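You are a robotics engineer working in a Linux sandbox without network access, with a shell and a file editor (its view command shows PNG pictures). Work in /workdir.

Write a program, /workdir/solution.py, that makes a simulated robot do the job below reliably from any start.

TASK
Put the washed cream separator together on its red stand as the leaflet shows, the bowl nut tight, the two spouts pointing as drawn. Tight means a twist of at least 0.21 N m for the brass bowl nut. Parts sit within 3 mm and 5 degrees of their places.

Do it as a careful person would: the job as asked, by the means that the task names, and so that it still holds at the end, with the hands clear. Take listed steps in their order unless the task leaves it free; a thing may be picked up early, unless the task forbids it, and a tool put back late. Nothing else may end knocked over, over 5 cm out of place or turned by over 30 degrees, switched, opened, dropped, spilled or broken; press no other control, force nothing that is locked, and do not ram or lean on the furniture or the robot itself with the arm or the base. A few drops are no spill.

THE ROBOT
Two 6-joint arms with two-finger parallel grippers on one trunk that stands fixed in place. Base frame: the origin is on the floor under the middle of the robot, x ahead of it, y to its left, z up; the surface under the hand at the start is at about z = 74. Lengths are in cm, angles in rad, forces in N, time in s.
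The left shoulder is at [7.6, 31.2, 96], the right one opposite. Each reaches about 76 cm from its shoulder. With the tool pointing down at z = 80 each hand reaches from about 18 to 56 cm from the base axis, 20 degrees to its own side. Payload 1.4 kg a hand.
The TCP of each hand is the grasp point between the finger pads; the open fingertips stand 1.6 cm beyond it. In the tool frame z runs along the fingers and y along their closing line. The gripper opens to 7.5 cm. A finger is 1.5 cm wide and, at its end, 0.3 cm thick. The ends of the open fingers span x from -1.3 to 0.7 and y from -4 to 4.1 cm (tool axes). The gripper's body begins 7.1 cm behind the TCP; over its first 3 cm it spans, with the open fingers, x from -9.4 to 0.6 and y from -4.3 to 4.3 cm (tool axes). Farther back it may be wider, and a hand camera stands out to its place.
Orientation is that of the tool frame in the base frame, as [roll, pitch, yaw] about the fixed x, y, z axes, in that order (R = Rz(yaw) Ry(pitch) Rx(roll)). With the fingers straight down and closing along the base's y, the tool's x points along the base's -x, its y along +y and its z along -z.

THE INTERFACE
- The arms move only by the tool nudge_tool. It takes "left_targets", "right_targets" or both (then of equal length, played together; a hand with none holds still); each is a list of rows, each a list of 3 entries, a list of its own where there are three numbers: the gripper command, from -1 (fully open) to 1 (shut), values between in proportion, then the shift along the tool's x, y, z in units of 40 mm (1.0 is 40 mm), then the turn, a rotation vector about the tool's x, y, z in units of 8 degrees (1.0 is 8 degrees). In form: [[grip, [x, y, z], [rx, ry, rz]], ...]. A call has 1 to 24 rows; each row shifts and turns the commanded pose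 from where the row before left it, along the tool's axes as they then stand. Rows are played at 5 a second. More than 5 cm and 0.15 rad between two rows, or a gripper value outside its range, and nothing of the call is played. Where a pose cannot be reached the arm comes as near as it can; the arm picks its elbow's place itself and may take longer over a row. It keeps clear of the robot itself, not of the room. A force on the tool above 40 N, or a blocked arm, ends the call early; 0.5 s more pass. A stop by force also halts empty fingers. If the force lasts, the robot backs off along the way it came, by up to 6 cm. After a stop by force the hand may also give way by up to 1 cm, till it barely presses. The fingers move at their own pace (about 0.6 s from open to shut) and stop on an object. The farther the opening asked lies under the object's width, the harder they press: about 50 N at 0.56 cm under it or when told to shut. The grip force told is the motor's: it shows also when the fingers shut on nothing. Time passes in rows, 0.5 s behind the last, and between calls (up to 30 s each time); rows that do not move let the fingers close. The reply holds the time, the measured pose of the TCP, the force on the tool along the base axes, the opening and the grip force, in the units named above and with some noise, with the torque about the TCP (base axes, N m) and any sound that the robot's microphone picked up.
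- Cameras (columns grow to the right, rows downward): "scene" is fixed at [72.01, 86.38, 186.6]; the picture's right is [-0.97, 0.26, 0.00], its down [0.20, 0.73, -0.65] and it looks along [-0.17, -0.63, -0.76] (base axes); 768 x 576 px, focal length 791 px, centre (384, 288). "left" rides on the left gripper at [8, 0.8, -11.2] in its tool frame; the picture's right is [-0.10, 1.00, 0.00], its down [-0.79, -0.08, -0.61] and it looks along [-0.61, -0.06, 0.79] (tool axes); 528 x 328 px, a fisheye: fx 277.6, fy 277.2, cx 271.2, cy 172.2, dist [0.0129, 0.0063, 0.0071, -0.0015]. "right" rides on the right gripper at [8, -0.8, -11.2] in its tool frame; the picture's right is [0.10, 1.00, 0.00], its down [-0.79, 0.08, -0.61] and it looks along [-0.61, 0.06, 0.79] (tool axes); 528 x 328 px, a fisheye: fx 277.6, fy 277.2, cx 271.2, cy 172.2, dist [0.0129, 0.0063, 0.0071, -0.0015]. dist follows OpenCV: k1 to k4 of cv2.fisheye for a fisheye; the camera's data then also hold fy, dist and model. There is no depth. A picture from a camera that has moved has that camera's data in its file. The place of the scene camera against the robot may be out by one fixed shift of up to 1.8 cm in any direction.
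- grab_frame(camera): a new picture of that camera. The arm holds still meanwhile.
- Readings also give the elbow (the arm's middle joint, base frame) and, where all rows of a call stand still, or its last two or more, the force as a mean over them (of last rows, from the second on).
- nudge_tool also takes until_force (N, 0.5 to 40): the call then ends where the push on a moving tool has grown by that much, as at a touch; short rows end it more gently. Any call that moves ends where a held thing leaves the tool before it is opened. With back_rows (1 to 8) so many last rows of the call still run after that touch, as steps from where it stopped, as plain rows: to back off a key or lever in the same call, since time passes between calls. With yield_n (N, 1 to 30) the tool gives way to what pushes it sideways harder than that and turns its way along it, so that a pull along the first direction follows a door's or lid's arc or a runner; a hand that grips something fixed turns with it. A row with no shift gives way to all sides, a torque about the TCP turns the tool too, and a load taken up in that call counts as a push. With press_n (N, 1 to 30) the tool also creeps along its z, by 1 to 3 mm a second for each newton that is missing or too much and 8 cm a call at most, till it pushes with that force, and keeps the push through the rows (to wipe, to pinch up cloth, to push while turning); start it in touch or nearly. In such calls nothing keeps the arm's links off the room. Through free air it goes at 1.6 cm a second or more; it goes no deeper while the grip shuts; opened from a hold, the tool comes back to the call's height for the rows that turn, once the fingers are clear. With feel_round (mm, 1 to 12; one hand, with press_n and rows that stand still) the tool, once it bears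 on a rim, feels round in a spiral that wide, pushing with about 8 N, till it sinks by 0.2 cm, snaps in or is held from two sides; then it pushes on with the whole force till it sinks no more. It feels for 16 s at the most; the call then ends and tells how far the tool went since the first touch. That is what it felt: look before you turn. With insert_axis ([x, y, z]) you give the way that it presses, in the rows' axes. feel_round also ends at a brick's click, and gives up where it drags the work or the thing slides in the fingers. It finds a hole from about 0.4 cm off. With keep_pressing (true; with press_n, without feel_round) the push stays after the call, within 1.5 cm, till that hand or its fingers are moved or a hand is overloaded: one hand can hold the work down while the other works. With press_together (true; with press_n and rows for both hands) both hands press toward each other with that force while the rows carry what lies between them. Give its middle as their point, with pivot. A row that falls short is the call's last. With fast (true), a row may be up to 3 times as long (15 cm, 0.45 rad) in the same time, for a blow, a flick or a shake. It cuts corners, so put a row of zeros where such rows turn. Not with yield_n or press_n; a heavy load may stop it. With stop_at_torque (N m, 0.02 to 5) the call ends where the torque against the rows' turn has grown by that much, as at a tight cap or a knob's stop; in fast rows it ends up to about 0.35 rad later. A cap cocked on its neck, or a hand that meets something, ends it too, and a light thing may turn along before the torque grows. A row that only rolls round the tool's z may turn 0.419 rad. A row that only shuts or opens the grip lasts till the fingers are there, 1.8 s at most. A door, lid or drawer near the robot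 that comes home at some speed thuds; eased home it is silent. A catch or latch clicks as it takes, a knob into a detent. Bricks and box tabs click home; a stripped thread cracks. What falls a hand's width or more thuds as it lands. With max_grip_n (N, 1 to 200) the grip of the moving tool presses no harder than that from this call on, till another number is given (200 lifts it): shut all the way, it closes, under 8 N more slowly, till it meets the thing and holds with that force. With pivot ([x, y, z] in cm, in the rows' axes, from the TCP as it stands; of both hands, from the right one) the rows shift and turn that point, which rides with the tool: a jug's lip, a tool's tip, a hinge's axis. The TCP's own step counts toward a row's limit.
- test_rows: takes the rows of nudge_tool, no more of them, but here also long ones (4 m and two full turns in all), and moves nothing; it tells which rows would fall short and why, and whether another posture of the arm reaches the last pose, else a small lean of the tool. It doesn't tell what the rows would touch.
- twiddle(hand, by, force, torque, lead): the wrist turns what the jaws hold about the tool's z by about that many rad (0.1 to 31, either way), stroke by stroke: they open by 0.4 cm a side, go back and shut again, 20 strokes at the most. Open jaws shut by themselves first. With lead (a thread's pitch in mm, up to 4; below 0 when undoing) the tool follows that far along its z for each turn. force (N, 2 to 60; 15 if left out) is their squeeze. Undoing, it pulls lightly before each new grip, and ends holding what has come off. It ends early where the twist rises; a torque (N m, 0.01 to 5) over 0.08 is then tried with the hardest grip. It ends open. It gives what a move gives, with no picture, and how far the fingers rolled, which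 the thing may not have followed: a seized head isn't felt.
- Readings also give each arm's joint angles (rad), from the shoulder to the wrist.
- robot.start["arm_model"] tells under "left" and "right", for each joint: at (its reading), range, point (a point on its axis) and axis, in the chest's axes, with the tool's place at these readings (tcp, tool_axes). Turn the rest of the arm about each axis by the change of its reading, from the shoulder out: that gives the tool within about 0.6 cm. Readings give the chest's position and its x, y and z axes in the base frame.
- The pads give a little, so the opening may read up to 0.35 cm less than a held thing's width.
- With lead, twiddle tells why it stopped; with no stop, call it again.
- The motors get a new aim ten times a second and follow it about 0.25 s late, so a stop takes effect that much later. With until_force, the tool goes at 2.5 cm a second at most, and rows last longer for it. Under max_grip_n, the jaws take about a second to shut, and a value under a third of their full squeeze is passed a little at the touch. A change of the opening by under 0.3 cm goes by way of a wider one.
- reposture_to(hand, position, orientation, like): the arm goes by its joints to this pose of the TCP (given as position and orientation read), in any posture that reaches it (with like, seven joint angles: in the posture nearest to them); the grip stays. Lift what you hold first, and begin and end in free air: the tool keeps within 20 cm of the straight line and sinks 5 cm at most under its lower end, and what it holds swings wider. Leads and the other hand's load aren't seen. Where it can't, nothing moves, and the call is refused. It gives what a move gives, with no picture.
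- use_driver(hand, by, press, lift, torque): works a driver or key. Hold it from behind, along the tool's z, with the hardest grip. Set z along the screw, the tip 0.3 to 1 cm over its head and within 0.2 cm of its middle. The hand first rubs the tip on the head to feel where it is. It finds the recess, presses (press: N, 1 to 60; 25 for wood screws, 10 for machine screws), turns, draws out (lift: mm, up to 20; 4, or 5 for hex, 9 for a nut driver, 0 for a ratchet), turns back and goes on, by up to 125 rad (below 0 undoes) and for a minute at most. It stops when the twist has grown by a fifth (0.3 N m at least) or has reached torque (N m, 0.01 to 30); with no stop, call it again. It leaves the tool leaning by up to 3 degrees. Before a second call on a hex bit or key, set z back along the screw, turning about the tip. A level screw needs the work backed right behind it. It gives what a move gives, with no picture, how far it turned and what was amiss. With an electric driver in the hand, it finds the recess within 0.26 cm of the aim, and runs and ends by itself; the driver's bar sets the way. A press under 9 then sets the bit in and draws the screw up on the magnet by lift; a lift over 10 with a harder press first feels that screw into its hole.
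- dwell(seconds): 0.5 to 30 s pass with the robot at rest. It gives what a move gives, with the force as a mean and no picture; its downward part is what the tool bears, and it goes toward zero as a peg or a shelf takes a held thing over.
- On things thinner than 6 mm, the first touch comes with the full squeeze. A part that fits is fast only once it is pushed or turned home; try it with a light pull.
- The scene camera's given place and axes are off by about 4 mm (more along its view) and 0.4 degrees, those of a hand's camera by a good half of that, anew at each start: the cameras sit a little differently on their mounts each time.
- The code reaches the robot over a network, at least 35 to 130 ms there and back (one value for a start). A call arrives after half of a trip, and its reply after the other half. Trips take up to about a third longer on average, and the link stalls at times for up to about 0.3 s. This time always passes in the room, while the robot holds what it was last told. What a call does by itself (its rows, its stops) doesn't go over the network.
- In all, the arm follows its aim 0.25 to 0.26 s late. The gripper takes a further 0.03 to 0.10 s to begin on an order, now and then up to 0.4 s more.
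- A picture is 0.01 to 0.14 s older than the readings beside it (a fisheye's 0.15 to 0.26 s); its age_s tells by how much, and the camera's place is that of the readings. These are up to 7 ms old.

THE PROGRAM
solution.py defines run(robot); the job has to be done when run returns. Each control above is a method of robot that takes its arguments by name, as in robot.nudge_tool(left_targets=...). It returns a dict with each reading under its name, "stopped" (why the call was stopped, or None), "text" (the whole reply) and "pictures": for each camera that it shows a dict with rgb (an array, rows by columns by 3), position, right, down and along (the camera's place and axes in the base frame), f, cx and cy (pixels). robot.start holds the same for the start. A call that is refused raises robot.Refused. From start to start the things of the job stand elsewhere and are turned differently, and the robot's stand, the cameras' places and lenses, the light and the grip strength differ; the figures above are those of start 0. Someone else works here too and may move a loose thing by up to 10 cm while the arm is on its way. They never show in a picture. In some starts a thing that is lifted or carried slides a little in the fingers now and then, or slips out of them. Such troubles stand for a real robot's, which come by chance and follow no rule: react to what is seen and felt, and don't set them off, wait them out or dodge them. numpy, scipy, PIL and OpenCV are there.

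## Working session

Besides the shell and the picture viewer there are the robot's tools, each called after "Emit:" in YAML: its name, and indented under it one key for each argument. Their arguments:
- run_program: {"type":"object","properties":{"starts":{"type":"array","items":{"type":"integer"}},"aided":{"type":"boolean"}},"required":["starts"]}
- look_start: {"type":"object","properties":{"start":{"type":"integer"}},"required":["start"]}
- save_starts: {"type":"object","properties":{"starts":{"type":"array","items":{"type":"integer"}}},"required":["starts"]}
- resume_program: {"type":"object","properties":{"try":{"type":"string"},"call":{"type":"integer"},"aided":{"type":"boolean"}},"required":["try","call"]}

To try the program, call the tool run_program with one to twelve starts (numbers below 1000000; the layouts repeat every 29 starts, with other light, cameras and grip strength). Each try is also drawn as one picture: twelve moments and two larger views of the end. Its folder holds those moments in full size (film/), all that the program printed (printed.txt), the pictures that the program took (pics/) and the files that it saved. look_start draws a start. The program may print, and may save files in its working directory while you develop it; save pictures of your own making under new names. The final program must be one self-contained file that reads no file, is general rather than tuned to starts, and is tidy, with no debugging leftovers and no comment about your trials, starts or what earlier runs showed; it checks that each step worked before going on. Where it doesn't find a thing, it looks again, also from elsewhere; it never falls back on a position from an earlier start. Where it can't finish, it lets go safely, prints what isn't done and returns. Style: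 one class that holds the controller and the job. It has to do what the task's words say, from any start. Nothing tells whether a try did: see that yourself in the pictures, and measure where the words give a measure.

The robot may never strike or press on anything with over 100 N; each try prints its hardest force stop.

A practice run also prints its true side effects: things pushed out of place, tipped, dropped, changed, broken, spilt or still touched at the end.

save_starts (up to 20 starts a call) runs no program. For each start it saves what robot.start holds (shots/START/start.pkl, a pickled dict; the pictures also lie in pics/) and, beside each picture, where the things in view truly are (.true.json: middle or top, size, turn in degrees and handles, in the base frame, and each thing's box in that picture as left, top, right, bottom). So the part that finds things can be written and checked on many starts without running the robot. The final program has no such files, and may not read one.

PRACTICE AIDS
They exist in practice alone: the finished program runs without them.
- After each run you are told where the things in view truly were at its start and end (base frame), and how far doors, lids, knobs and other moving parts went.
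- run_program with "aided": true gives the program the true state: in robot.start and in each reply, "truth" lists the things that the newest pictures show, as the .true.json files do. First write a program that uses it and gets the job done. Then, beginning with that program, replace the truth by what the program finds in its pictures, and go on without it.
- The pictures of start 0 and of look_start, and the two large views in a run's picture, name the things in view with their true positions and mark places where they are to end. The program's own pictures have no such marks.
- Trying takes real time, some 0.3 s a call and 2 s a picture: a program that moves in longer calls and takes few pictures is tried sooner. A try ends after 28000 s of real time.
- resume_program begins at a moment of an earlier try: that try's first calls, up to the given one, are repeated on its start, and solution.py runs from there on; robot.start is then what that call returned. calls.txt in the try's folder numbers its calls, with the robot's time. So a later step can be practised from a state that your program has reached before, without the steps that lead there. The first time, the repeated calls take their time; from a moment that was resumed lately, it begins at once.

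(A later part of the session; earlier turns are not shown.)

```bash
cd /workdir; cat src/c_*.py
```

```text
# ---------------------------------------------------------------- the parts and how they go together

def grip(width, opening, floor, band, force, wall=0.0, slant=0.0, steepest=np.pi / 2, dislike=0.0):
    """A way to hold a part: across its middle, or by its wall at the given radius.

    The fingertips end floor above the part's foot, and the pads bear band above them.
    Tilted by more than steepest, the hand's camera sees too little of the part.
    """
    return Record(width=width, opening=opening, floor=floor, band=band, force=force, wall=wall, slant=slant,
                  steepest=steepest, dislike=dislike)


DISC_GRIPS = (grip(5.35, 7, -.6, .7, 12), grip(5.3, 7, .05, .15, 8, dislike=3))
GRIPS = {
    "base": (grip(1.2, 4, 2.2, 1.4, 200), grip(1.2, 4, 5.6, 1.4, 200)),
    "ring": (grip(6.5, 7.5, .05, .3, 12, steepest=46 * DEG),),
    "holder": (grip(1.78, 4.5, 2.1, 1.1, 20),),
    "silver disc": DISC_GRIPS,
    "brass disc": DISC_GRIPS,
    "hood": (grip(6.4, 7.5, .8, 1, 25), grip(3.38, 5.5, 5.2, .45, 25, dislike=0.3)),
    "nut": (grip(2.86, 4.4, .42, .6, 20),),
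    "white spout": (grip(.32, 1.5, 5.1, .9, 200, wall=5.64),),
    "yellow spout": (grip(.32, 2, 1.9, 1.2, 200, wall=5.64),),
    "chamber": (grip(.32, 2, 1.7, 1.1, 200, wall=5.64),),
    "float": (grip(5.2, 6.6, .85, .65, 15),),
    "tank": (grip(.25, 2.2, 6.2, 1.3, 200, wall=8.25, slant=10.5 * DEG),),
    "plug": (grip(2.16, 4, 7.7, 1, 25, steepest=46 * DEG),),
}
FLANGE_GRIP = grip(6.9, 7.5, .05, .6, 200)
FINGERTIP = np.array([0.5, 0.0, 1.6])
NUT_HOME, NUT_PITCH, NUT_TWIST, NUT_GRIP = 15.1, 0.15, 0.42, 54


def fitting(kind, onto, gates, seat, drop=0.0, turn=None, snug=False, sway=3 * DEG):
    """One step of the leaflet. Heights are those of the part's foot over the table.

    At each gate the part begins to pass something; it is let go drop above its seat.
    turn is the direction of its pipe, counted from that of the stand's label.
    A snug part has to be worked into its seat. Seated, it seems to lean by sway at the most.
    """
    return Record(kind=kind, onto=onto, gates=gates, seat=seat, drop=drop, turn=turn, snug=snug, sway=sway)


LEAFLET = (
    fitting("base", "stand", (8.8,), 7.8),
    fitting("ring", "base", (16.6, 9.0), 8.6, snug=True),
    fitting("holder", "base", (16.6, 14.8), 9.0),
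    *(fitting("silver disc", "base", (16.6, 14.8, 11.9), 9.0 + 0.385 * n, drop=0.5) for n in range(1, 7)),
    fitting("brass disc", "base", (16.6, 14.8), 11.7, drop=0.5),
    fitting("hood", "base", (16.6, 11.8), 9.1),
    fitting("nut", "base", (16.6,), 16.0),
    fitting("white spout", "stand", (16.6, 7.6), 7.0, drop=0.1, turn=-90 * DEG),
    fitting("yellow spout", "white spout", (16.6, 13.6), 13.0, drop=0.1, turn=90 * DEG),
    fitting("chamber", "yellow spout", (17.0,), 16.4, drop=0.1),
    fitting("float", "chamber", (20.0, 18.1), 17.4, drop=0.1),
    fitting("tank", "chamber", (20.0,), 19.4, drop=0.1),
    fitting("plug", "tank", (27.9, 22.3), 20.4, drop=0.3, sway=12 * DEG),
)
NEEDED = Counter(["stand"] + [step.kind for step in LEAFLET])
INNER_PARTS = ("holder", "silver disc", "brass disc")
STACKED_PARTS = ("white spout", "yellow spout", "chamber", "tank")
LARGE_PARTS = (*STACKED_PARTS, "base", "plug")
AWKWARD, IMPOSSIBLE = 3.0, 45.0
TILTS = np.r_[0:45:5, 45:78:2.5] * DEG
BEARINGS = np.arange(36) * 10 * DEG
LOOKOUTS = (((0, 22, 24), (-35, 18, 30), (0, 3, 30), (40, 18, 30)), ((15, 30, 12), (-20, 25, 15), (55, 20, 20)))


def grip_poses(way, short=0.0):
    """The tool in a part's frame for each tilt (and side of a wall), stopping short of its middle by so much."""
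    slope = np.tan(TILTS) + 1e-6
    behind = np.minimum(way.band * slope, 2.2)
    ahead = np.minimum(way.band / slope, np.cos(TILTS) + (way.band - np.sin(TILTS)) * np.tan(42 * DEG - TILTS))
    tips = np.outer((behind - ahead) / 2, heading(0.0)) - way.band * UP
    aside = np.sqrt(max(way.wall ** 2 - short ** 2, 0))
    return np.concatenate([pose([-short, side * aside, way.floor + way.band], spin([-side * way.slant, 0, 0]))
                           @ pose(tips, tool_axes(0, TILTS)) @ pose(-FINGERTIP)
                           for side in ((-1, 1) if way.wall else (0,))])


def lift_for(thing):
    """How far a thing has to rise to come clear of what it lies on."""
    if thing.fitted:
        return thing.fitted.gates[0] + 2 - thing.fitted.seat
    return max(RESTS[thing.kind].height - LOOKS[thing.kind].foot + 1 if thing.kind in RESTS else 0, 2.5)


class Mishap(Exception):
    """A step went wrong and has to be tried again."""


class Unfinished(Exception):
    """The job cannot be finished."""


# ---------------------------------------------------------------- the robot and its job

# The filter's state: for each arm its joint errors, the tilt of its root, the error of its camera's
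# mount, a slack that changes from place to place, and how far a held part has slid in its fingers;
# then the fixed camera's error; then the places of the things.
ARM_SPREAD = np.r_[[1.0 * DEG] * 3, [3 * DEG] * 3, 0, .003, .003, .012, .012, 0, [2.0] * 3, [.4 * DEG] * 3,
                   [.25] * 3, [.3 * DEG] * 3, [.08] * 3, [.13 * DEG] * 3, [0] * 6]
SHIFT, ROOT, MOUNT, SLACK, SLIDE = slice(12, 15), slice(15, 18), slice(18, 24), slice(24, 30), slice(30, 36)
STATE = {"left": slice(0, 36), "right": slice(36, 72), "scene": slice(72, 78)}
SLIDE_SPREAD = np.array([0.2, 0.12, 0.2, 2 * DEG, 4 * DEG, 2 * DEG])
SCENE_SPREAD = np.r_[[1.0] * 3, [.45 * DEG] * 3]


class Assembler:
    """Finds the parts, moves the arms and puts the separator together."""

    def __init__(self, robot):
        self.robot = robot
        self.readings = robot.start
        self.state = np.zeros(STATE["scene"].stop)
        self.spread = np.diag(np.r_[ARM_SPREAD, ARM_SPREAD, SCENE_SPREAD] ** 2)
        self.things = []
        self.rests = []
        self.failures = []
        self.bare_table = np.zeros(len(SPOTS), bool)
        self.arms = {}
        for hand in HANDS:
            reading = self.reading(hand)
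            mount = inverse(reading) @ picture_pose(robot.start["pictures"][hand])
            self.arms[hand] = Record(aim=reading, lead=np.zeros(6), grip=-1.0, mount=mount, looked_from=reading,
                                     held=None, grasp=None, way=None, hold_seen=False, emptied=False)
            # However the joints are off, the fingertips lie close to where they are read.
            nudged = self.tool(hand, errors=1e-4 * np.eye(len(ARM_SPREAD)))
            slopes = np.zeros((3, len(self.state)))
            slopes[:, STATE[hand]] = step_between(reading, nudged)[:, :3].T / 1e-4
            doubt = slopes @ self.spread @ slopes.T + 0.7 ** 2 * np.eye(3)
            self.spread -= self.spread @ slopes.T @ np.linalg.solve(doubt, slopes @ self.spread)

    # ------------------------------------------------------------ where things are

    def reading(self, hand):
        axes = Rotation.from_euler("xyz", self.readings[hand + "_orientation"]).as_matrix()
        return pose(self.readings[hand + "_position"], axes)

    def width(self, hand):
        return self.readings[hand + "_width"]

    def tool(self, hand, reading=None, errors=None):
        """Where the tool truly is when it reads so."""
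        reading = self.reading(hand) if reading is None else reading
        errors = self.state[STATE[hand]] if errors is None else errors
        joints = joints_for(hand, reading)[0]
        bent = arm_chain(hand, joints + joint_errors(hand, joints, errors))[0]
        root = pose(arm_base(hand), spin(errors[..., ROOT])) @ pose(-arm_base(hand))
        return stepped(root @ bent, errors[..., SLACK])

    def joints(self, hand, tool, rounds=12):
        """The joint readings that truly bring the tool to this pose, and the spare reach."""
        errors = self.state[STATE[hand]]
        tool = pose(arm_base(hand), spin(-errors[ROOT])) @ pose(-arm_base(hand)) @ stepped(tool, -errors[SLACK])
        true, spare = joints_for(hand, tool)
        joints, shifted_spare = joints_for(hand, pose(-errors[SHIFT]) @ tool)
        joints = joints - errors[:6]
        for _ in range(rounds):
            joints[..., 2] = np.maximum(joints[..., 2], 0.2)
            joints += 0.7 * (true - joints - joint_errors(hand, joints, errors))
        return joints, np.minimum(spare, 2 * shifted_spare - spare)

    def camera_pose(self, view, errors=None):
        errors = self.state[STATE[view.camera]] if errors is None else errors
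        if view.camera == "scene":
            return stepped(view.given, errors)
        mount = self.arms[view.camera].mount
        return self.tool(view.camera, view.given @ inverse(mount), errors) @ stepped(mount, errors[..., MOUNT])

    def named(self, kind):
        return [thing for thing in self.things if thing.kind == kind]

    def same(self, thing):
        """This record's own entry for a thing out of an imagined scene, or the other way round."""
        return next(other for other in self.things if other.slot == thing.slot)

    def waiting(self, kind):
        """The things of this kind that are still to be fitted, the nearest first."""
        return sorted((thing for thing in self.named(kind) if not thing.fitted),
                      key=lambda thing: min(level_gap(self.place(thing), arm_base(hand)) for hand in HANDS))

    def holder(self, thing):
        return next((hand for hand in HANDS if self.arms[hand].held is thing), None)

    def standing(self):
        return [thing for thing in self.things if not self.holder(thing)]

    def place(self, thing):
        return self.state[thing.slot]

    def hold(self, hand, errors=None):
        """The pose of the held part in the tool's frame."""
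        errors = self.state[STATE[hand]] if errors is None else errors
        return stepped(np.eye(4), errors[..., SLIDE]) @ self.arms[hand].grasp

    def thing_pose(self, thing):
        """The pose of a thing's foot; its x runs toward its label or pipe."""
        hand = self.holder(thing)
        return self.tool(hand) @ self.hold(hand) if hand else pose(self.place(thing), spin(thing.yaw * UP))

    def fade(self, hand, part, kept, spread):
        """Keeps only this share of what is known about a part of an arm's state, and adds this doubt."""
        slot = np.arange(len(self.state))[STATE[hand]][part]
        self.state[slot] *= kept
        self.spread[slot] *= kept
        self.spread[:, slot] *= kept
        self.spread[slot, slot] += spread ** 2

    def add_thing(self, kind, place, spread):
        size = len(self.state)
        thing = Record(kind=kind, slot=slice(size, size + 3), shape=SHAPES[kind], yaw=0.0, yaw_doubt=np.pi,
                       wobble=0.0, home=place, fitted=None, seated=None, guided=False, tries=0,
                       resting=kind in RESTS and place[2] > TABLE + 1)
        self.state, self.spread = np.pad(self.state, (0, 3)), np.pad(self.spread, (0, 3))
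        self.things.append(thing)
        self.set_place(thing, place, spread)
        return thing

    def forget(self, thing):
        self.things = [other for other in self.things if other is not thing]

    def set_place(self, thing, place, spread, carrier=None):
        """Starts a thing's place anew; standing on a carrier, it shares the doubt about that one's place."""
        self.state[thing.slot] = place
        self.spread[thing.slot] = self.spread[carrier.slot] if carrier else 0
        self.spread[:, thing.slot] = self.spread[:, carrier.slot] if carrier else 0
        self.spread[thing.slot, thing.slot] += np.diag(np.square(spread))

    def doubt(self, thing, aside, height=0.0):
        """Allows for a thing having been shifted by about so much."""
        self.spread[thing.slot, thing.slot] += np.diag([aside, aside, height]) ** 2

    def assume(self, thing, target):
        """Notes that a thing has left its place, and with a target that it now stands there."""
        if thing.resting:
            self.rests.append((RESTS[thing.kind], np.r_[self.place(thing)[:2], TABLE]))
        thing.resting, thing.seated, thing.guided = False, None, False
        thing.fitted = target.step if target and target.carrier else None
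        if target:
            doubt = (0.07, 0.07, 0.15) if target.carrier else (0.5, 0.5, 0.15)
            self.set_place(thing, [*self.centre(target)[:2], TABLE + target.seat], doubt, target.carrier)

    def imagined(self):
        """A copy of the scene as it is known, to try out later steps on."""
        twin = copy(self)
        twin.state, twin.spread, twin.rests = self.state.copy(), self.spread.copy(), list(self.rests)
        twin.things = [copy(thing) for thing in self.things]
        return twin

    def all_rests(self):
        """The shapes and places of the pegs and rails, whether their parts are still on them or not."""
        return self.rests + [(RESTS[t.kind], np.r_[self.place(t)[:2], TABLE]) for t in self.things if t.resting]

    # ------------------------------------------------------------ learning from pictures

    def behind_arms(self, view, points):
        """Which points are out of the picture, or behind an arm."""
        eye = view.pose[:3, 3]
        hidden = ~in_picture(view, project(view, points))
        lengths = norm(points - eye)[:, None]
        for hand, (tool, width) in view.hands.items():
            if hand == view.camera:
                to_tool = inverse(tool)
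                hidden |= behind_gripper(width, transform(to_tool, points), transform(to_tool, eye)[0])
            else:
                centres, radii = view.spheres[hand]
                along = (points - eye) / lengths @ (centres - eye).T
                aside = ((centres - eye) ** 2).sum(1) - along ** 2
                hidden |= ((aside < (radii + 0.3) ** 2) & (along > 0) & (along < lengths)).any(1)
        return hidden

    def hidden(self, view, points, but):
        """Which points are out of sight, not counting what this thing hides."""
        eye, hidden = view.pose[:3, 3], self.behind_arms(view, points)
        others = [other for other in self.things if other is not but]
        heights, radii = np.array([(other.shape.height, other.shape.radius) for other in others]).reshape(-1, 2).T
        frames = np.array([self.thing_pose(other) if self.holder(other) else pose(self.place(other))
                           for other in others]).reshape(-1, 4, 4)
        middles = frames[:, :3, 3] + frames[:, :3, 2] * heights[:, None] / 2 - eye
        near = dot(middles, middles) - (unit(points - eye) @ middles.T) ** 2 < radii ** 2 + heights ** 2 / 4
        for k in np.flatnonzero(near.any(0)):
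            chosen, back = near[:, k] & ~hidden, inverse(frames[k])
            hidden[chosen] = behind_turned(others[k].shape, transform(back, points[chosen]), transform(back, eye)[0])
        return hidden

    def tracer(self, view, thing):
        """A function that gives the visible outline of this thing at a pose."""
        def trace(frame):
            eye = transform(inverse(frame), view.pose[:3, 3])[0]
            points, directions = turned_outline(thing.shape, eye, 3 * norm(eye) / view.focal[0])
            points, directions = transform(frame, points), directions @ frame[:3, :3].T
            seen = ~self.hidden(view, points, thing) & ((points[:, 2] > TABLE + 4.2) | (thing.kind != "plug"))
            return points[seen], directions[seen]
        return trace

    def absorb(self, view, fit, slopes, spread):
        """Updates the filter from a fit whose guess depended on the state by slopes and had this covariance."""
        gain = self.spread @ slopes.T @ np.linalg.inv(spread)
        self.state = self.state + gain @ fit.step
        self.spread = self.spread - gain @ (spread - fit.covariance) @ gain.T
        self.locate(view)

    def locate(self, view):
        """Sets where the camera and the arms were when the picture was taken."""
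        view.pose = self.camera_pose(view)
        view.hands = {hand: (self.tool(hand, reading), width) for hand, (reading, width) in view.readings.items()}
        view.spheres = {hand: arm_spheres(hand, *view.hands[hand])[:2] for hand in HANDS}

    def camera_slopes(self, view, point):
        """How a body at this point seems to shift and turn in the view as the state changes."""
        errors = self.state[STATE[view.camera]]
        moves = step_between(view.pose, self.camera_pose(view, errors + 1e-4 * np.eye(len(errors)))) / 1e-4
        moves[:, :3] += cross(moves[:, 3:], point - view.pose[:3, 3])
        slopes = np.zeros((6, len(self.state)))
        slopes[:, STATE[view.camera]] = -moves.T
        return slopes

    def measure(self, view, thing):
        """Fits a thing's outline near where it is believed to be; None if too little shows or is known."""
        frame, hand = self.thing_pose(thing), self.holder(thing)
        slopes = self.camera_slopes(view, frame[:3, 3])
        if hand:
            errors = self.state[STATE[hand]] + 1e-4 * np.eye(len(ARM_SPREAD))
            nudged = self.tool(hand, errors=errors) @ self.hold(hand, errors)
            slopes[:, STATE[hand]] += step_between(frame, nudged).T / 1e-4
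        else:
            slopes[:3, thing.slot] = np.eye(3)
        away = frame[:3, 3] - view.pose[:3, 3]
        depth = 0.01 * away @ away / view.focal[0] / np.sqrt(thing.shape.radius) + 0.002
        noise = np.diag(np.r_[[0.015 + 0.2 * norm(away) / view.focal[0]] * 3,
                              [0.5 * DEG + thing.wobble] * 2, 0.5 * DEG] ** 2)
        noise[:3, :3] += np.outer(unit(away), unit(away)) * (4 * depth) ** 2
        if hand == view.camera:  # a slender part hardly shows how it swings toward the camera
            _, hinge, _, tcp = view.hands[hand][0][:3].T
            slender = max(thing.shape.height / thing.shape.radius - 3, 0)
            swing = 0.7 * DEG * slender * np.r_[cross(hinge, frame[:3, 3] - tcp), hinge]
            noise += np.outer(swing, swing)
        spread = slopes @ self.spread @ slopes.T + noise
        across = cross(np.eye(3), unit(away))
        doubt = np.sqrt(np.linalg.eigvalsh(across @ spread[:3, :3] @ across.T)[-1])
        if doubt > 0.5 * thing.shape.radius + 0.3 and thing.kind != "stand" and hand != view.camera:
            return None
        fit = fit_outline(view, self.tracer(view, thing), frame, spread)
        if fit is None or fit.points < 30 + 30 * min(doubt, 2):
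            return None
        fit.slopes, fit.prior, fit.good = slopes, spread, fit.score > 0.28 + 0.05 * min(doubt, 1) and fit.surprise < 25
        return fit

    def sight(self, view, thing):
        """Looks for a thing where it is believed to be; True if it is there, None if out of sight."""
        fit = view.fits[thing.slot.start] = self.measure(view, thing)
        if fit and fit.good:
            self.absorb(view, fit, fit.slopes, fit.prior)
        return fit and bool(fit.good)

    def sight_mark(self, view, thing):
        """Measures which way a thing's label or pipe points; True if it shows."""
        frame, eye = self.thing_pose(thing), view.pose[:3, 3]

        def marks(frames):
            eyes = transform(inverse(frames), eye)[:, 0]
            mark = mark_outline(thing.kind, eyes)
            points, _, on, beside = transform(frames, mark)
            hidden = behind_turned(thing.shape, mark[0].reshape(-1, 3), np.repeat(eyes, mark.shape[2], 0))
            shown = ~(hidden | self.hidden(view, points.reshape(-1, 3), thing)).reshape(len(frames), -1)
            return points, mark[1] @ np.swapaxes(frames[:, :3, :3], 1, 2), on, beside, shown

        def trace(frame):
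            points, directions, _, _, shown = marks(frame[None])
            return points[shown], directions[shown]

        turns = wrap(np.arange(240) * 1.5 * DEG)
        frames = frame @ pose(axes=spin(turns[:, None] * UP))
        points, directions, on, beside, shown = marks(frames)
        pixels, normals, _ = outline_in(view, points.reshape(-1, 3), directions.reshape(-1, 3))
        colours = colour_map(view, "brass" if thing.kind == "yellow spout" else "white")
        merits = (edge_strength(view, pixels, normals).reshape(shown.shape)
                  + 0.6 * (sample(colours, project(view, on)) - sample(colours, project(view, beside))))
        merits = (merits * shown).mean(1)
        expected = np.abs(turns) < 3 * thing.yaw_doubt + 4 * DEG
        if shown[0].mean() > 0.7 and merits.max() > merits[expected].max() + 0.25:
            thing.yaw_doubt, expected = np.pi, True
        best = np.argmax(merits * expected)
        spread = np.diag(np.r_[[0.04] * 3, 0.4 * DEG, 0.4 * DEG, 3 * DEG] ** 2)
        fit = merits[best] > 0.6 and fit_outline(view, trace, frames[best], spread)
        if not fit or fit.score < 0.35:
            return False
        turn, doubt = wrap(azimuth(fit.pose[:3, 0]) - azimuth(frame[:3, 0])), fit.covariance[5, 5] + (0.6 * DEG) ** 2
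        gain = thing.yaw_doubt ** 2 / (thing.yaw_doubt ** 2 + doubt)
        thing.yaw, thing.yaw_doubt = thing.yaw + gain * turn, max(np.sqrt(gain * doubt), 0.5 * DEG)
        if self.holder(thing):
            self.arms[self.holder(thing)].grasp @= pose(axes=spin(gain * turn * UP))
        return True

    def sight_held(self, view):
        """Measures how the held part lies in the fingers, even if it has slid or swung; True if it is seen there."""
        hand, held = view.camera, self.arms[view.camera].held
        state, spread, best = self.state, self.spread, Record(merit=0, fit=None, state=self.state, spread=self.spread)
        way = self.arms[hand].way
        sinks = np.arange(0, min(2.1, held.shape.height - way.floor if way.floor > 0 else 0.1))
        guesses = [(0, 0, 0.5)] + [(sink, swing, 2) for swing in (0, -16, 16, -34, 34) for sink in sinks]
        for sink, swing, looseness in guesses:
            self.state, self.spread = state.copy(), spread.copy()
            self.state[STATE[hand]][SLIDE] += np.r_[-sink * self.tool(hand)[2, :3], 0, swing * DEG, 0]
            self.fade(hand, SLIDE, 1, looseness * SLIDE_SPREAD)
            fit = self.measure(view, held)
            merit = (fit.score - 0.2 - 0.04 * (looseness + sink)) * np.sqrt(fit.points) if fit and fit.good else 0
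            if merit > best.merit:
                best = Record(merit=merit, fit=fit, state=self.state, spread=self.spread)
            if merit and fit.score > 0.45 + 0.05 * looseness:
                break
        self.state, self.spread, view.fits[held.slot.start] = best.state, best.spread, best.fit
        if best.fit:
            self.absorb(view, best.fit, best.fit.slopes, best.fit.prior)
        return bool(best.fit)

    def find_fingers(self, view):
        """Learns from the fingers in the picture how the camera sits on its hand."""
        hand = view.camera
        tool = self.tool(hand)
        points, directions = finger_outline(self.width(hand))
        slopes = self.camera_slopes(view, tool[:3, 3])
        slopes[:, :STATE[hand].start + MOUNT.start] = slopes[:, STATE[hand].start + MOUNT.stop:] = 0
        spread = slopes @ self.spread @ slopes.T + np.diag(np.r_[[0.02] * 3, [0.3 * DEG] * 3] ** 2)
        fit = fit_outline(view, lambda frame: (transform(frame, points), directions @ frame[:3, :3].T), tool, spread)
        if fit.score > 0.3:
            self.absorb(view, fit, slopes, spread)

    def take_view(self, camera, picture=None):
        """Takes a picture; an arm's slack is the less known the farther it has moved."""
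        view = make_view(picture or self.robot.grab_frame(camera=camera)["pictures"][camera])
        view.camera = camera
        view.readings = {hand: (self.reading(hand), self.width(hand)) for hand in HANDS}
        if camera in HANDS:
            arm = self.arms[camera]
            moved = step_between(arm.looked_from, self.reading(camera))
            arm.looked_from = self.reading(camera)
            kept = np.exp(-norm(moved[:3]) / 25 - norm(moved[3:]) - 0.02)
            self.fade(camera, SLACK, kept, np.sqrt(1 - kept ** 2) * ARM_SPREAD[SLACK])
        self.locate(view)
        return view

    def examine(self, view, things):
        """Measures the places of these things, and again if that has shifted the camera far."""
        spread = self.spread
        for _ in range(3):
            self.spread = spread
            self.locate(view)
            before = view.pose
            for thing in sorted(things, key=lambda t: (t.kind != "stand", -t.shape.radius)):
                if norm(self.thing_pose(thing)[:3, 3] - view.pose[:3, 3]) < view.focal[0] / 3.6:
                    view.found[thing.slot.start] = self.sight(view, thing)
            if norm(step_between(before, view.pose)[3:]) < 1.2 * DEG:
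                break
        for thing in things:
            if seen(view, thing) and thing.kind in ("stand", *PIPES):
                self.sight_mark(view, thing)

    def look(self, camera, also=()):
        """Takes a picture and learns from it where arm, held part and the things in view are.

        The inner parts of the bowl look too much alike to serve as landmarks, unless they are asked for.
        """
        view = self.take_view(camera)
        held = self.arms[camera].held if camera in HANDS else None
        if held:
            view.found[held.slot.start] = self.sight_held(view)
        elif camera in HANDS and self.width(camera) > 7.3:
            self.find_fingers(view)
        self.examine(view, [thing for thing in self.things if thing is not held
                            and not (thing.fitted and thing.kind in INNER_PARTS and thing not in also)])
        if held and held.kind in PIPES and seen(view, held):
            self.sight_mark(view, held)
        return view
```

```bash
cd /workdir; cat src/d_*.py src/e_*.py
```

```text
    # ------------------------------------------------------------ finding things

    def discover(self, view, kind, place):
        """Adds a thing that this view shows at this place; it shares the doubt about that camera."""
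        self.locate(view)
        thing = self.add_thing(kind, place, (0.4, 0.4, 0.03))
        ray = place - view.pose[:3, 3]
        slopes = (np.outer(ray / ray[2], UP) - np.eye(3)) @ self.camera_slopes(view, place)[:3]
        slopes[:, thing.slot] = np.eye(3)
        self.spread[thing.slot] = slopes @ self.spread
        self.spread[:, thing.slot] = self.spread @ slopes.T
        return thing

    def agreement(self, views, source, kind, place):
        """How much all the views that show this place look like a thing of this kind standing there."""
        shape, total, weight = SHAPES[kind], 0.2, 0.5
        nearby = place + np.mgrid[-0.6:0.7:0.15, -0.6:0.7:0.15, :1].reshape(3, -1).T
        for view in views:
            if view is source or (any(view.found.values()) and any(source.found.values())):
                shown = 1 - self.hidden(view, place + surface_points(shape, 30) + 0.1 * UP, None).mean()
                sharpness = view.focal[0] / norm(place - view.pose[:3, 3])
                share = np.clip(4 * shown - 2.4, 0, 1) * np.clip(sharpness / 2 - 1.4, 0, 1)
                if share > 0:
                    total += share * likeness(view, colour_map(view, LOOKS[kind].colour), shape, nearby).max()
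                    weight += share
        return total / weight

    def is_free(self, kind, near, places):
        free = level_gap(places, places if near is None else near) < 16
        for other in self.standing():
            free &= level_gap(places, self.place(other)) > SHAPES[kind].radius + other.shape.radius - 0.6
        return free

    def missing(self, kind):
        return NEEDED[kind] - len(self.named(kind))

    def search(self, views, kinds=LOOKS, least=0.58, near=None):
        """Adds the missing things that these views show, anywhere or within reach of a shove from near."""
        finds = []
        for view in views:
            for other in views:
                self.locate(other)
            for kind in filter(self.missing, kinds):
                for foot in {LOOKS[kind].foot} if near is None else {LOOKS[kind].foot, 0}:
                    places = likely_places(view, kind, foot, partial(self.is_free, kind, near))
                    finds += [(self.agreement(views, view, kind, find.place), kind, view, find.place)
                              for find in places[:2 * self.missing(kind) + 3] if find.merit > least]
            # Plain cases are settled at once; doubtful ones wait for all the views.
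            sure = least if view is views[-1] else 0.76
            for merit, kind, source, place in sorted(finds, key=lambda find: -find[0]):
                if merit > sure and self.missing(kind) and self.is_free(kind, near, place):
                    thing = self.discover(source, kind, place)
                    for other in sorted(views, key=lambda other: other is not source):
                        self.examine(other, [thing])

    def note_bare_table(self, view):
        pixels = project(view, SPOTS)
        green = sample(colour_map(view, "table"), pixels[None])[0] > 0.5
        self.bare_table |= green & ~self.behind_arms(view, SPOTS)

    def look_round(self, lookouts):
        """Pictures from each hand, at these swings from the stand's direction, tilts and stand-offs."""
        views = []
        for hand in HANDS:
            stands = [self.place(stand) for stand in self.named("stand")] or [np.array([48.0, 0, TABLE])]
            way = stands[0] - arm_base(hand)
            for swing, tilt, standoff in lookouts:
                swing = max(azimuth(way) * SIDE[hand] + swing * DEG, -65 * DEG)
                goal = self.around(hand, swing, np.clip(np.hypot(*way[:2]) - standoff, 27, 45), 101, tilt * DEG)
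                if self.risk(hand, goal[None], 7.5)[0] < 0.9:
                    self.travel(hand, goal, rest=3)
                    views.append(self.look(hand))
            self.park(hand)
        return views

    def survey(self):
        """Finds the stand and the parts."""
        views = [self.take_view("scene", self.robot.start["pictures"]["scene"])]
        for hand in HANDS:
            self.park(hand)
        views.append(self.look("scene"))
        self.search(views, ["stand"])
        self.search(views, ["chamber", "yellow spout", "float"], least=0.7)
        views += self.look_round(LOOKOUTS[0])
        self.search(views)
        for view in views:
            self.note_bare_table(view)
        self.loose("stand")

    def find_again(self, view, thing):
        """Searches for a thing that this view missed, and for any neighbours that went with it."""
        views, near = [view, self.look("scene")], self.place(thing).copy()
        for other in self.standing():
            sightings = [seen(each, other) for each in views]
            if other is thing or (False in sightings and True not in sightings and not other.fitted):
                self.forget(other)
        self.search(views, near=near)

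    def approach(self, point, standoff=12):
        """Points the hand that gets there best at a place, so that its camera sees it from close by."""
        standoffs = standoff + np.array([0, 8, 16])[:, None, None]
        tools = pose(point, tool_axes(BEARINGS[:, None], TILTS[:13:2])) @ pose(-standoffs[..., None] * UP)
        wishes = 0.05 * standoffs + 0.4 * TILTS[:13:2]
        costs = np.array([penalty(self.risk(hand, tools, 7.5, carrying=None, alone=True)) + wishes
                          + 0.3 * wrap(bearing_of(tools) - azimuth(point - arm_base(hand))) ** 2
                          + 0.01 * level_gap(self.tool(hand)[:3, 3], point) for hand in HANDS])
        side, *best = np.unravel_index(costs.argmin(), costs.shape)
        hand = HANDS[side]
        self.park(OTHER[hand])
        self.arms[hand].grip = -1.0
        self.travel(hand, tools[tuple(best)], rest=3)
        return hand

    def look_near(self, place):
        """Searches for missing things round a place."""
        for hand in HANDS:
            self.park(hand)
        self.search([self.look("scene"), self.look(self.approach(place, 22))], near=place)

    def loose(self, kind):
        """The things of this kind that are still to be fitted; looks from elsewhere until there is one."""
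        for lookouts in (None, *LOOKOUTS):
            if lookouts:
                self.search(self.look_round(lookouts) + [self.look("scene")], least=0.5)
            if self.waiting(kind):
                return self.waiting(kind)
        raise Unfinished(f"the {kind} is nowhere to be seen")

    # ------------------------------------------------------------ planning

    def gaps(self, points, but=None, table=True):
        """How far points are from the things, their rests and the table."""
        x, y, z = points.reshape(-1, 3).T.copy()
        gaps = z - (TABLE if table else 0)
        standing = [thing for thing in self.standing() if thing is not but]
        for shape, place in [(thing.shape, self.place(thing)) for thing in standing] + self.all_rests():
            near = np.flatnonzero((np.abs(y - place[1]) < shape.radius + 7) & (z < place[2] + shape.height + 7))
            radii = np.hypot(x[near] - place[0], y[near] - place[1])
            gaps[near] = np.minimum(gaps[near], gap_to(shape, radii, z[near] - place[2]))
        gaps = gaps.reshape(points.shape[:-1])
        for thing in standing:
            if thing.kind in PIPES:
                axis, radius = PIPES[thing.kind]
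                gaps = np.minimum(gaps, gap_to_spheres(points, transform(self.thing_pose(thing), axis), radius))
        return gaps

    def risk(self, hand, tools, opening, carrying=False, alone=False):
        """How close each pose comes to the arm's limits or to an obstacle: 0 is well clear, 1 just passable."""
        joints, spare = self.joints(hand, tools, rounds=4)
        margin = np.minimum(joints - JOINT_LOW, JOINT_HIGH - joints).min(-1)
        risk = np.max([closeness(margin, 0.05, 0.3), closeness(joints[..., 2], 0.33, 0.8),
                       closeness(spare, 0.4, 3)], 0)
        reachable = risk < 2
        tools, arm, other = tools[reachable], self.arms[hand], OTHER[hand]
        centres, radii, is_finger = arm_spheres(hand, tools, opening)
        least, ample = np.where(is_finger, 0.03, 0.5), np.where(is_finger, 0.4, 2.0)
        if carrying is not False:
            least, ample = least + 0.4, ample + 2.5
        if carrying:
            load = transform(tools @ self.hold(hand), outer_points(arm.held.kind))
            centres = np.concatenate([centres, load], -2)
            radii, least, ample = (np.pad(v, (0, load.shape[-2]), constant_values=fill)
                                   for v, fill in ((radii, 0.2), (least, 0.4), (ample, 3)))
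        outside = norm(np.maximum(np.maximum(PLATFORM[0] - centres, centres - PLATFORM[1]), 0))
        own_root = level_gap(transform(tools, np.array([8, 0, -11.6]))[..., 0, :], arm_base(hand))
        terms = [closeness(self.gaps(centres) - radii, least, ample).max(-1, initial=0),
                 closeness(outside - radii, 0, 2).max(-1, initial=0), closeness(own_root, 9, 13), risk[reachable]]
        if not alone:
            terms.append(crowding(centres, radii, arm_spheres(other, self.tool(other), self.width(other))))
        risk[reachable] = np.max(terms, 0)
        return risk

    def target(self, step, spot=None):
        """Where a step's part is to go: onto its carrier, or for the time being onto a spot of the table."""
        stand = self.named("stand")[0]
        target = Record(**vars(step), step=step, spot=spot, carrier=(self.named(step.onto) or [stand])[0],
                        yaw=None if step.turn is None else stand.yaw + step.turn)
        if spot is not None:
            target.seat, target.drop = spot[2] - TABLE, max(0.1, step.drop)
            target.gates = (max(RESTS[step.kind].height if step.kind in RESTS else 0, target.seat + 1),)
            target.carrier, target.yaw, target.snug = None, None, False
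        target.heights = TABLE + np.array([target.seat + target.drop, target.gates[0] + 2])
        return target

    def centre(self, target):
        """The middle of a target. Stacked parts have play, which is used to keep them over the stand."""
        if target.carrier and target.kind in STACKED_PARTS:
            return (self.place(target.carrier) + self.place(self.named("stand")[0])) / 2
        return self.place(target.carrier) if target.carrier else target.spot

    def station_cost(self, hand, centre, heights, turns, grips, opening):
        """What it costs to have a part at these heights over centre, for each of its turns and each grip."""
        places = np.array([(*centre[:2], height) for height in heights])
        tools = pose(places[:, None, None], spin(turns[:, None] * UP)[:, None]) @ grips
        risk = self.risk(hand, tools, opening, alone=True).max(0)
        askew = wrap(bearing_of(tools[0]) - azimuth(centre - arm_base(hand)))
        return penalty(risk) + 0.08 * askew ** 2

    def plan(self, thing, target):
        """The best hand and grip with which to take a thing to a target, and which way the hand then points."""
        place, best = self.place(thing), Record(cost=np.inf)
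        turn = 0.0 if target.yaw is None else target.yaw - thing.yaw
        left_to_turn = np.abs(wrap(BEARINGS - BEARINGS[:, None]))[..., None] * (target.yaw is not None)
        for short in (0.0, 1.0, 2.0, 3.0):
            for hand, way in product(HANDS, GRIPS[thing.kind]):
                if short > way.wall / 2.5 + 0.1 or level_gap(place, arm_base(hand)) > 82:
                    continue
                grips = grip_poses(way)
                rise = max(lift_for(thing), thing.shape.height - way.floor + 1)
                taking = self.station_cost(hand, place, place[2] + np.array([0, rise]), BEARINGS,
                                           grip_poses(way, short), way.opening)
                putting = self.station_cost(hand, self.centre(target), target.heights, BEARINGS + turn, grips,
                                            way.opening)
                for failure in self.failures:
                    if (failure.thing.kind, failure.hand) == (thing.kind, hand):
                        taking += 0.4 * (np.abs(wrap(BEARINGS - failure.bearing)) < 15 * DEG)[:, None]
                tilts = np.resize(TILTS, len(grips))
                costs = (taking[:, None] + putting + 0.4 * (tilts - 30 * DEG) ** 2 + 1.5 * (tilts > way.steepest)
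                         + 0.5 * short + way.dislike + 0.5 * (left_to_turn > 0.01) + 0.6 * left_to_turn)
                bearing, _, index = np.unravel_index(costs.argmin(), costs.shape)
                if costs.min() < best.cost:
                    best = Record(cost=costs.min(), hand=hand, thing=thing, way=way, bearing=BEARINGS[bearing],
                                  approach=grip_poses(way, short)[index], grip=grips[index])
            if best.cost < 2:
                break
        return best

    def free_spots(self, thing):
        """Spots of bare table with room for this thing and the fingers, the handiest first."""
        self.note_bare_table(self.look("scene"))
        bare = np.pad(self.bare_table.reshape(SPOT_GRID).astype(np.uint8), 1)
        room = cv2.distanceTransform(bare, cv2.DIST_L2, 0)[1:-1, 1:-1].ravel() - thing.shape.radius
        span = np.hypot(*outer_points(thing.kind)[:, :2].T).max()
        clearance = np.min([self.gaps(SPOTS + height * UP, thing, table=False) for height in (1, 4)], 0) - span
        reach = np.array([np.abs(level_gap(SPOTS, arm_base(hand)) - 42) for hand in HANDS])
        costs = reach.min(0) + 0.2 * reach.max(0) - 2 * np.minimum(clearance, 6)
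        spots = []
        for index in np.argsort(costs):
            if room[index] > 1 and clearance[index] > 1.5 and all(level_gap(SPOTS[index], s) > 8 for s in spots):
                spots.append(SPOTS[index])
        return spots[:10]

    def plan_relay(self, thing, step, later, spots):
        """The best of these spots to take a thing to first; later is the scene when its turn comes."""
        best = Record(cost=np.inf)
        for spot in spots:
            twin, target = later.imagined(), self.target(step, spot)
            twin.assume(twin.same(thing), target)
            onward = twin.plan(twin.same(thing), twin.target(step)).cost
            if onward < AWKWARD:
                plan = self.plan(thing, target)
                if plan.cost + onward < best.cost:
                    best = Record(cost=plan.cost + onward, plan=plan, target=target)
        return best

    def best_yaw(self, hand, target):
        """The yaw at which the part, as it lies in the fingers, is best put down, and what that costs."""
        arm = self.arms[hand]
        offsets = np.arange(-180, 180, 5) * DEG
        costs = self.station_cost(hand, self.centre(target), target.heights, offsets + (target.yaw or 0),
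                                  inverse(self.hold(hand))[None], arm.way.opening)[:, 0]
        wishes = (target.yaw is not None) * (0.8 * (np.abs(offsets) > 0.01) + 0.6 * np.abs(offsets))
        best = np.argmin(costs + wishes)
        return offsets[best] + (target.yaw or 0), costs[best]

    def plan_turning(self, base, nut):
        """The best way for one hand to steady the bowl by its flange while the other turns the nut in strokes."""
        best, way, turns = Record(cost=np.inf), GRIPS["nut"][0], spin(BEARINGS[:, None] * UP)[:, None]
        grips = grip_poses(way)[::2]
        for short, hand in product((0.0, 0.7, 1.4, 2.1), HANDS):
            if best.cost < 3 + short and hand == HANDS[0]:
                break
            holds = pose(self.place(base), turns) @ grip_poses(FLANGE_GRIP, short)[-2:]
            holding = self.risk(OTHER[hand], np.array([holds, holds @ pose(-5 * UP)]), 7.5, alone=True).max(0)
            tools = pose(np.r_[self.place(base)[:2], TABLE + NUT_HOME], turns) @ grips
            turning = self.risk(hand, np.array([tools, raised(tools, 3)]), way.opening, alone=True).max(0)
            centres, radii, _ = arm_spheres(hand, tools[turning < 1.2], way.opening)
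            for hold, risk in zip(holds[holding < 1.5], holding[holding < 1.5]):
                if penalty(risk) + 1.5 * short > best.cost:
                    continue
                risks = turning.copy()
                near = crowding(centres, radii, arm_spheres(OTHER[hand], hold, 7.5))
                risks[turning < 1.2] = np.maximum(turning[turning < 1.2], near)
                for steps in range(2, 13):
                    worst = np.max([np.roll(risks, k, 0) for k in range(steps + 1)], 0)
                    costs = penalty(risk) + 1.5 * short + 2 * penalty(worst) + 12 / steps
                    start, index = np.unravel_index(costs.argmin(), costs.shape)
                    if costs.min() < best.cost:
                        best = Record(cost=costs.min(), hand=hand, hold=pose(-self.place(base)) @ hold,
                                      grip=grips[index], start=BEARINGS[start], stroke=BEARINGS[steps])
        return best

    def route(self, hand, start, goal):
        """The legs of the safest short way between two poses, and its highest risk."""
        base, top = arm_base(hand), max(start[2, 3], goal[2, 3])

        def drawn_in(end, height, back):
            out = (end[:3, 3] - base) * [1, 1, 0]
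            back = np.clip(norm(out) - 30, 0, back)
            return pose((height - end[2, 3]) * UP - back * unit(out)) @ end

        def leg(first, last, swung=False):
            key = first.round(4).tobytes(), last.round(4).tobytes(), swung
            if key not in known:
                poses = sweep(hand, first, last) if swung else line(first, last)
                known[key] = Record(poses=poses, length=leg_length(poses), risks=None)
            return known[key]

        known, routes = {}, []
        for rise, back, manner in product((0, 3, 6, 10, 15), (0, 5, 12, 25, 99), ("slant", "upright", "low")):
            first, last = (drawn_in(end, rise + (min(top, max(end[2, 3], 98)) if manner == "low" else top), back)
                           for end in (start, goal))
            over_start, over_goal = (drawn_in(end, top + rise if manner == "upright" else end[2, 3], 0)
                                     for end in (start, goal))
            middle = leg(first, last, back == 99)
            legs = [leg(start, over_start), leg(over_start, first), middle, leg(last, over_goal), leg(over_goal, goal)]
            routes.append([part for part in legs if part.length > 0.01] or [middle])
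        best = Record(cost=np.inf)
        for legs in sorted(routes, key=lambda legs: sum(part.length for part in legs)):
            cost = 0.05 * sum(part.length for part in legs)
            for part in sorted(legs, key=lambda part: (part.risks is None, part.length)):
                if part.risks is None and cost < best.cost:
                    poses = part.poses[::int(np.clip(36 / (part.length + 0.1), 1, 4))]
                    part.risks = self.risk(hand, poses, self.width(hand), carrying=self.arms[hand].held and True)
                cost += np.inf if part.risks is None else part.length * penalty(part.risks).mean()
            if cost < best.cost:
                best = Record(cost=cost, legs=[part.poses for part in legs],
                              risk=max(part.risks.max() for part in legs))
        return best
```

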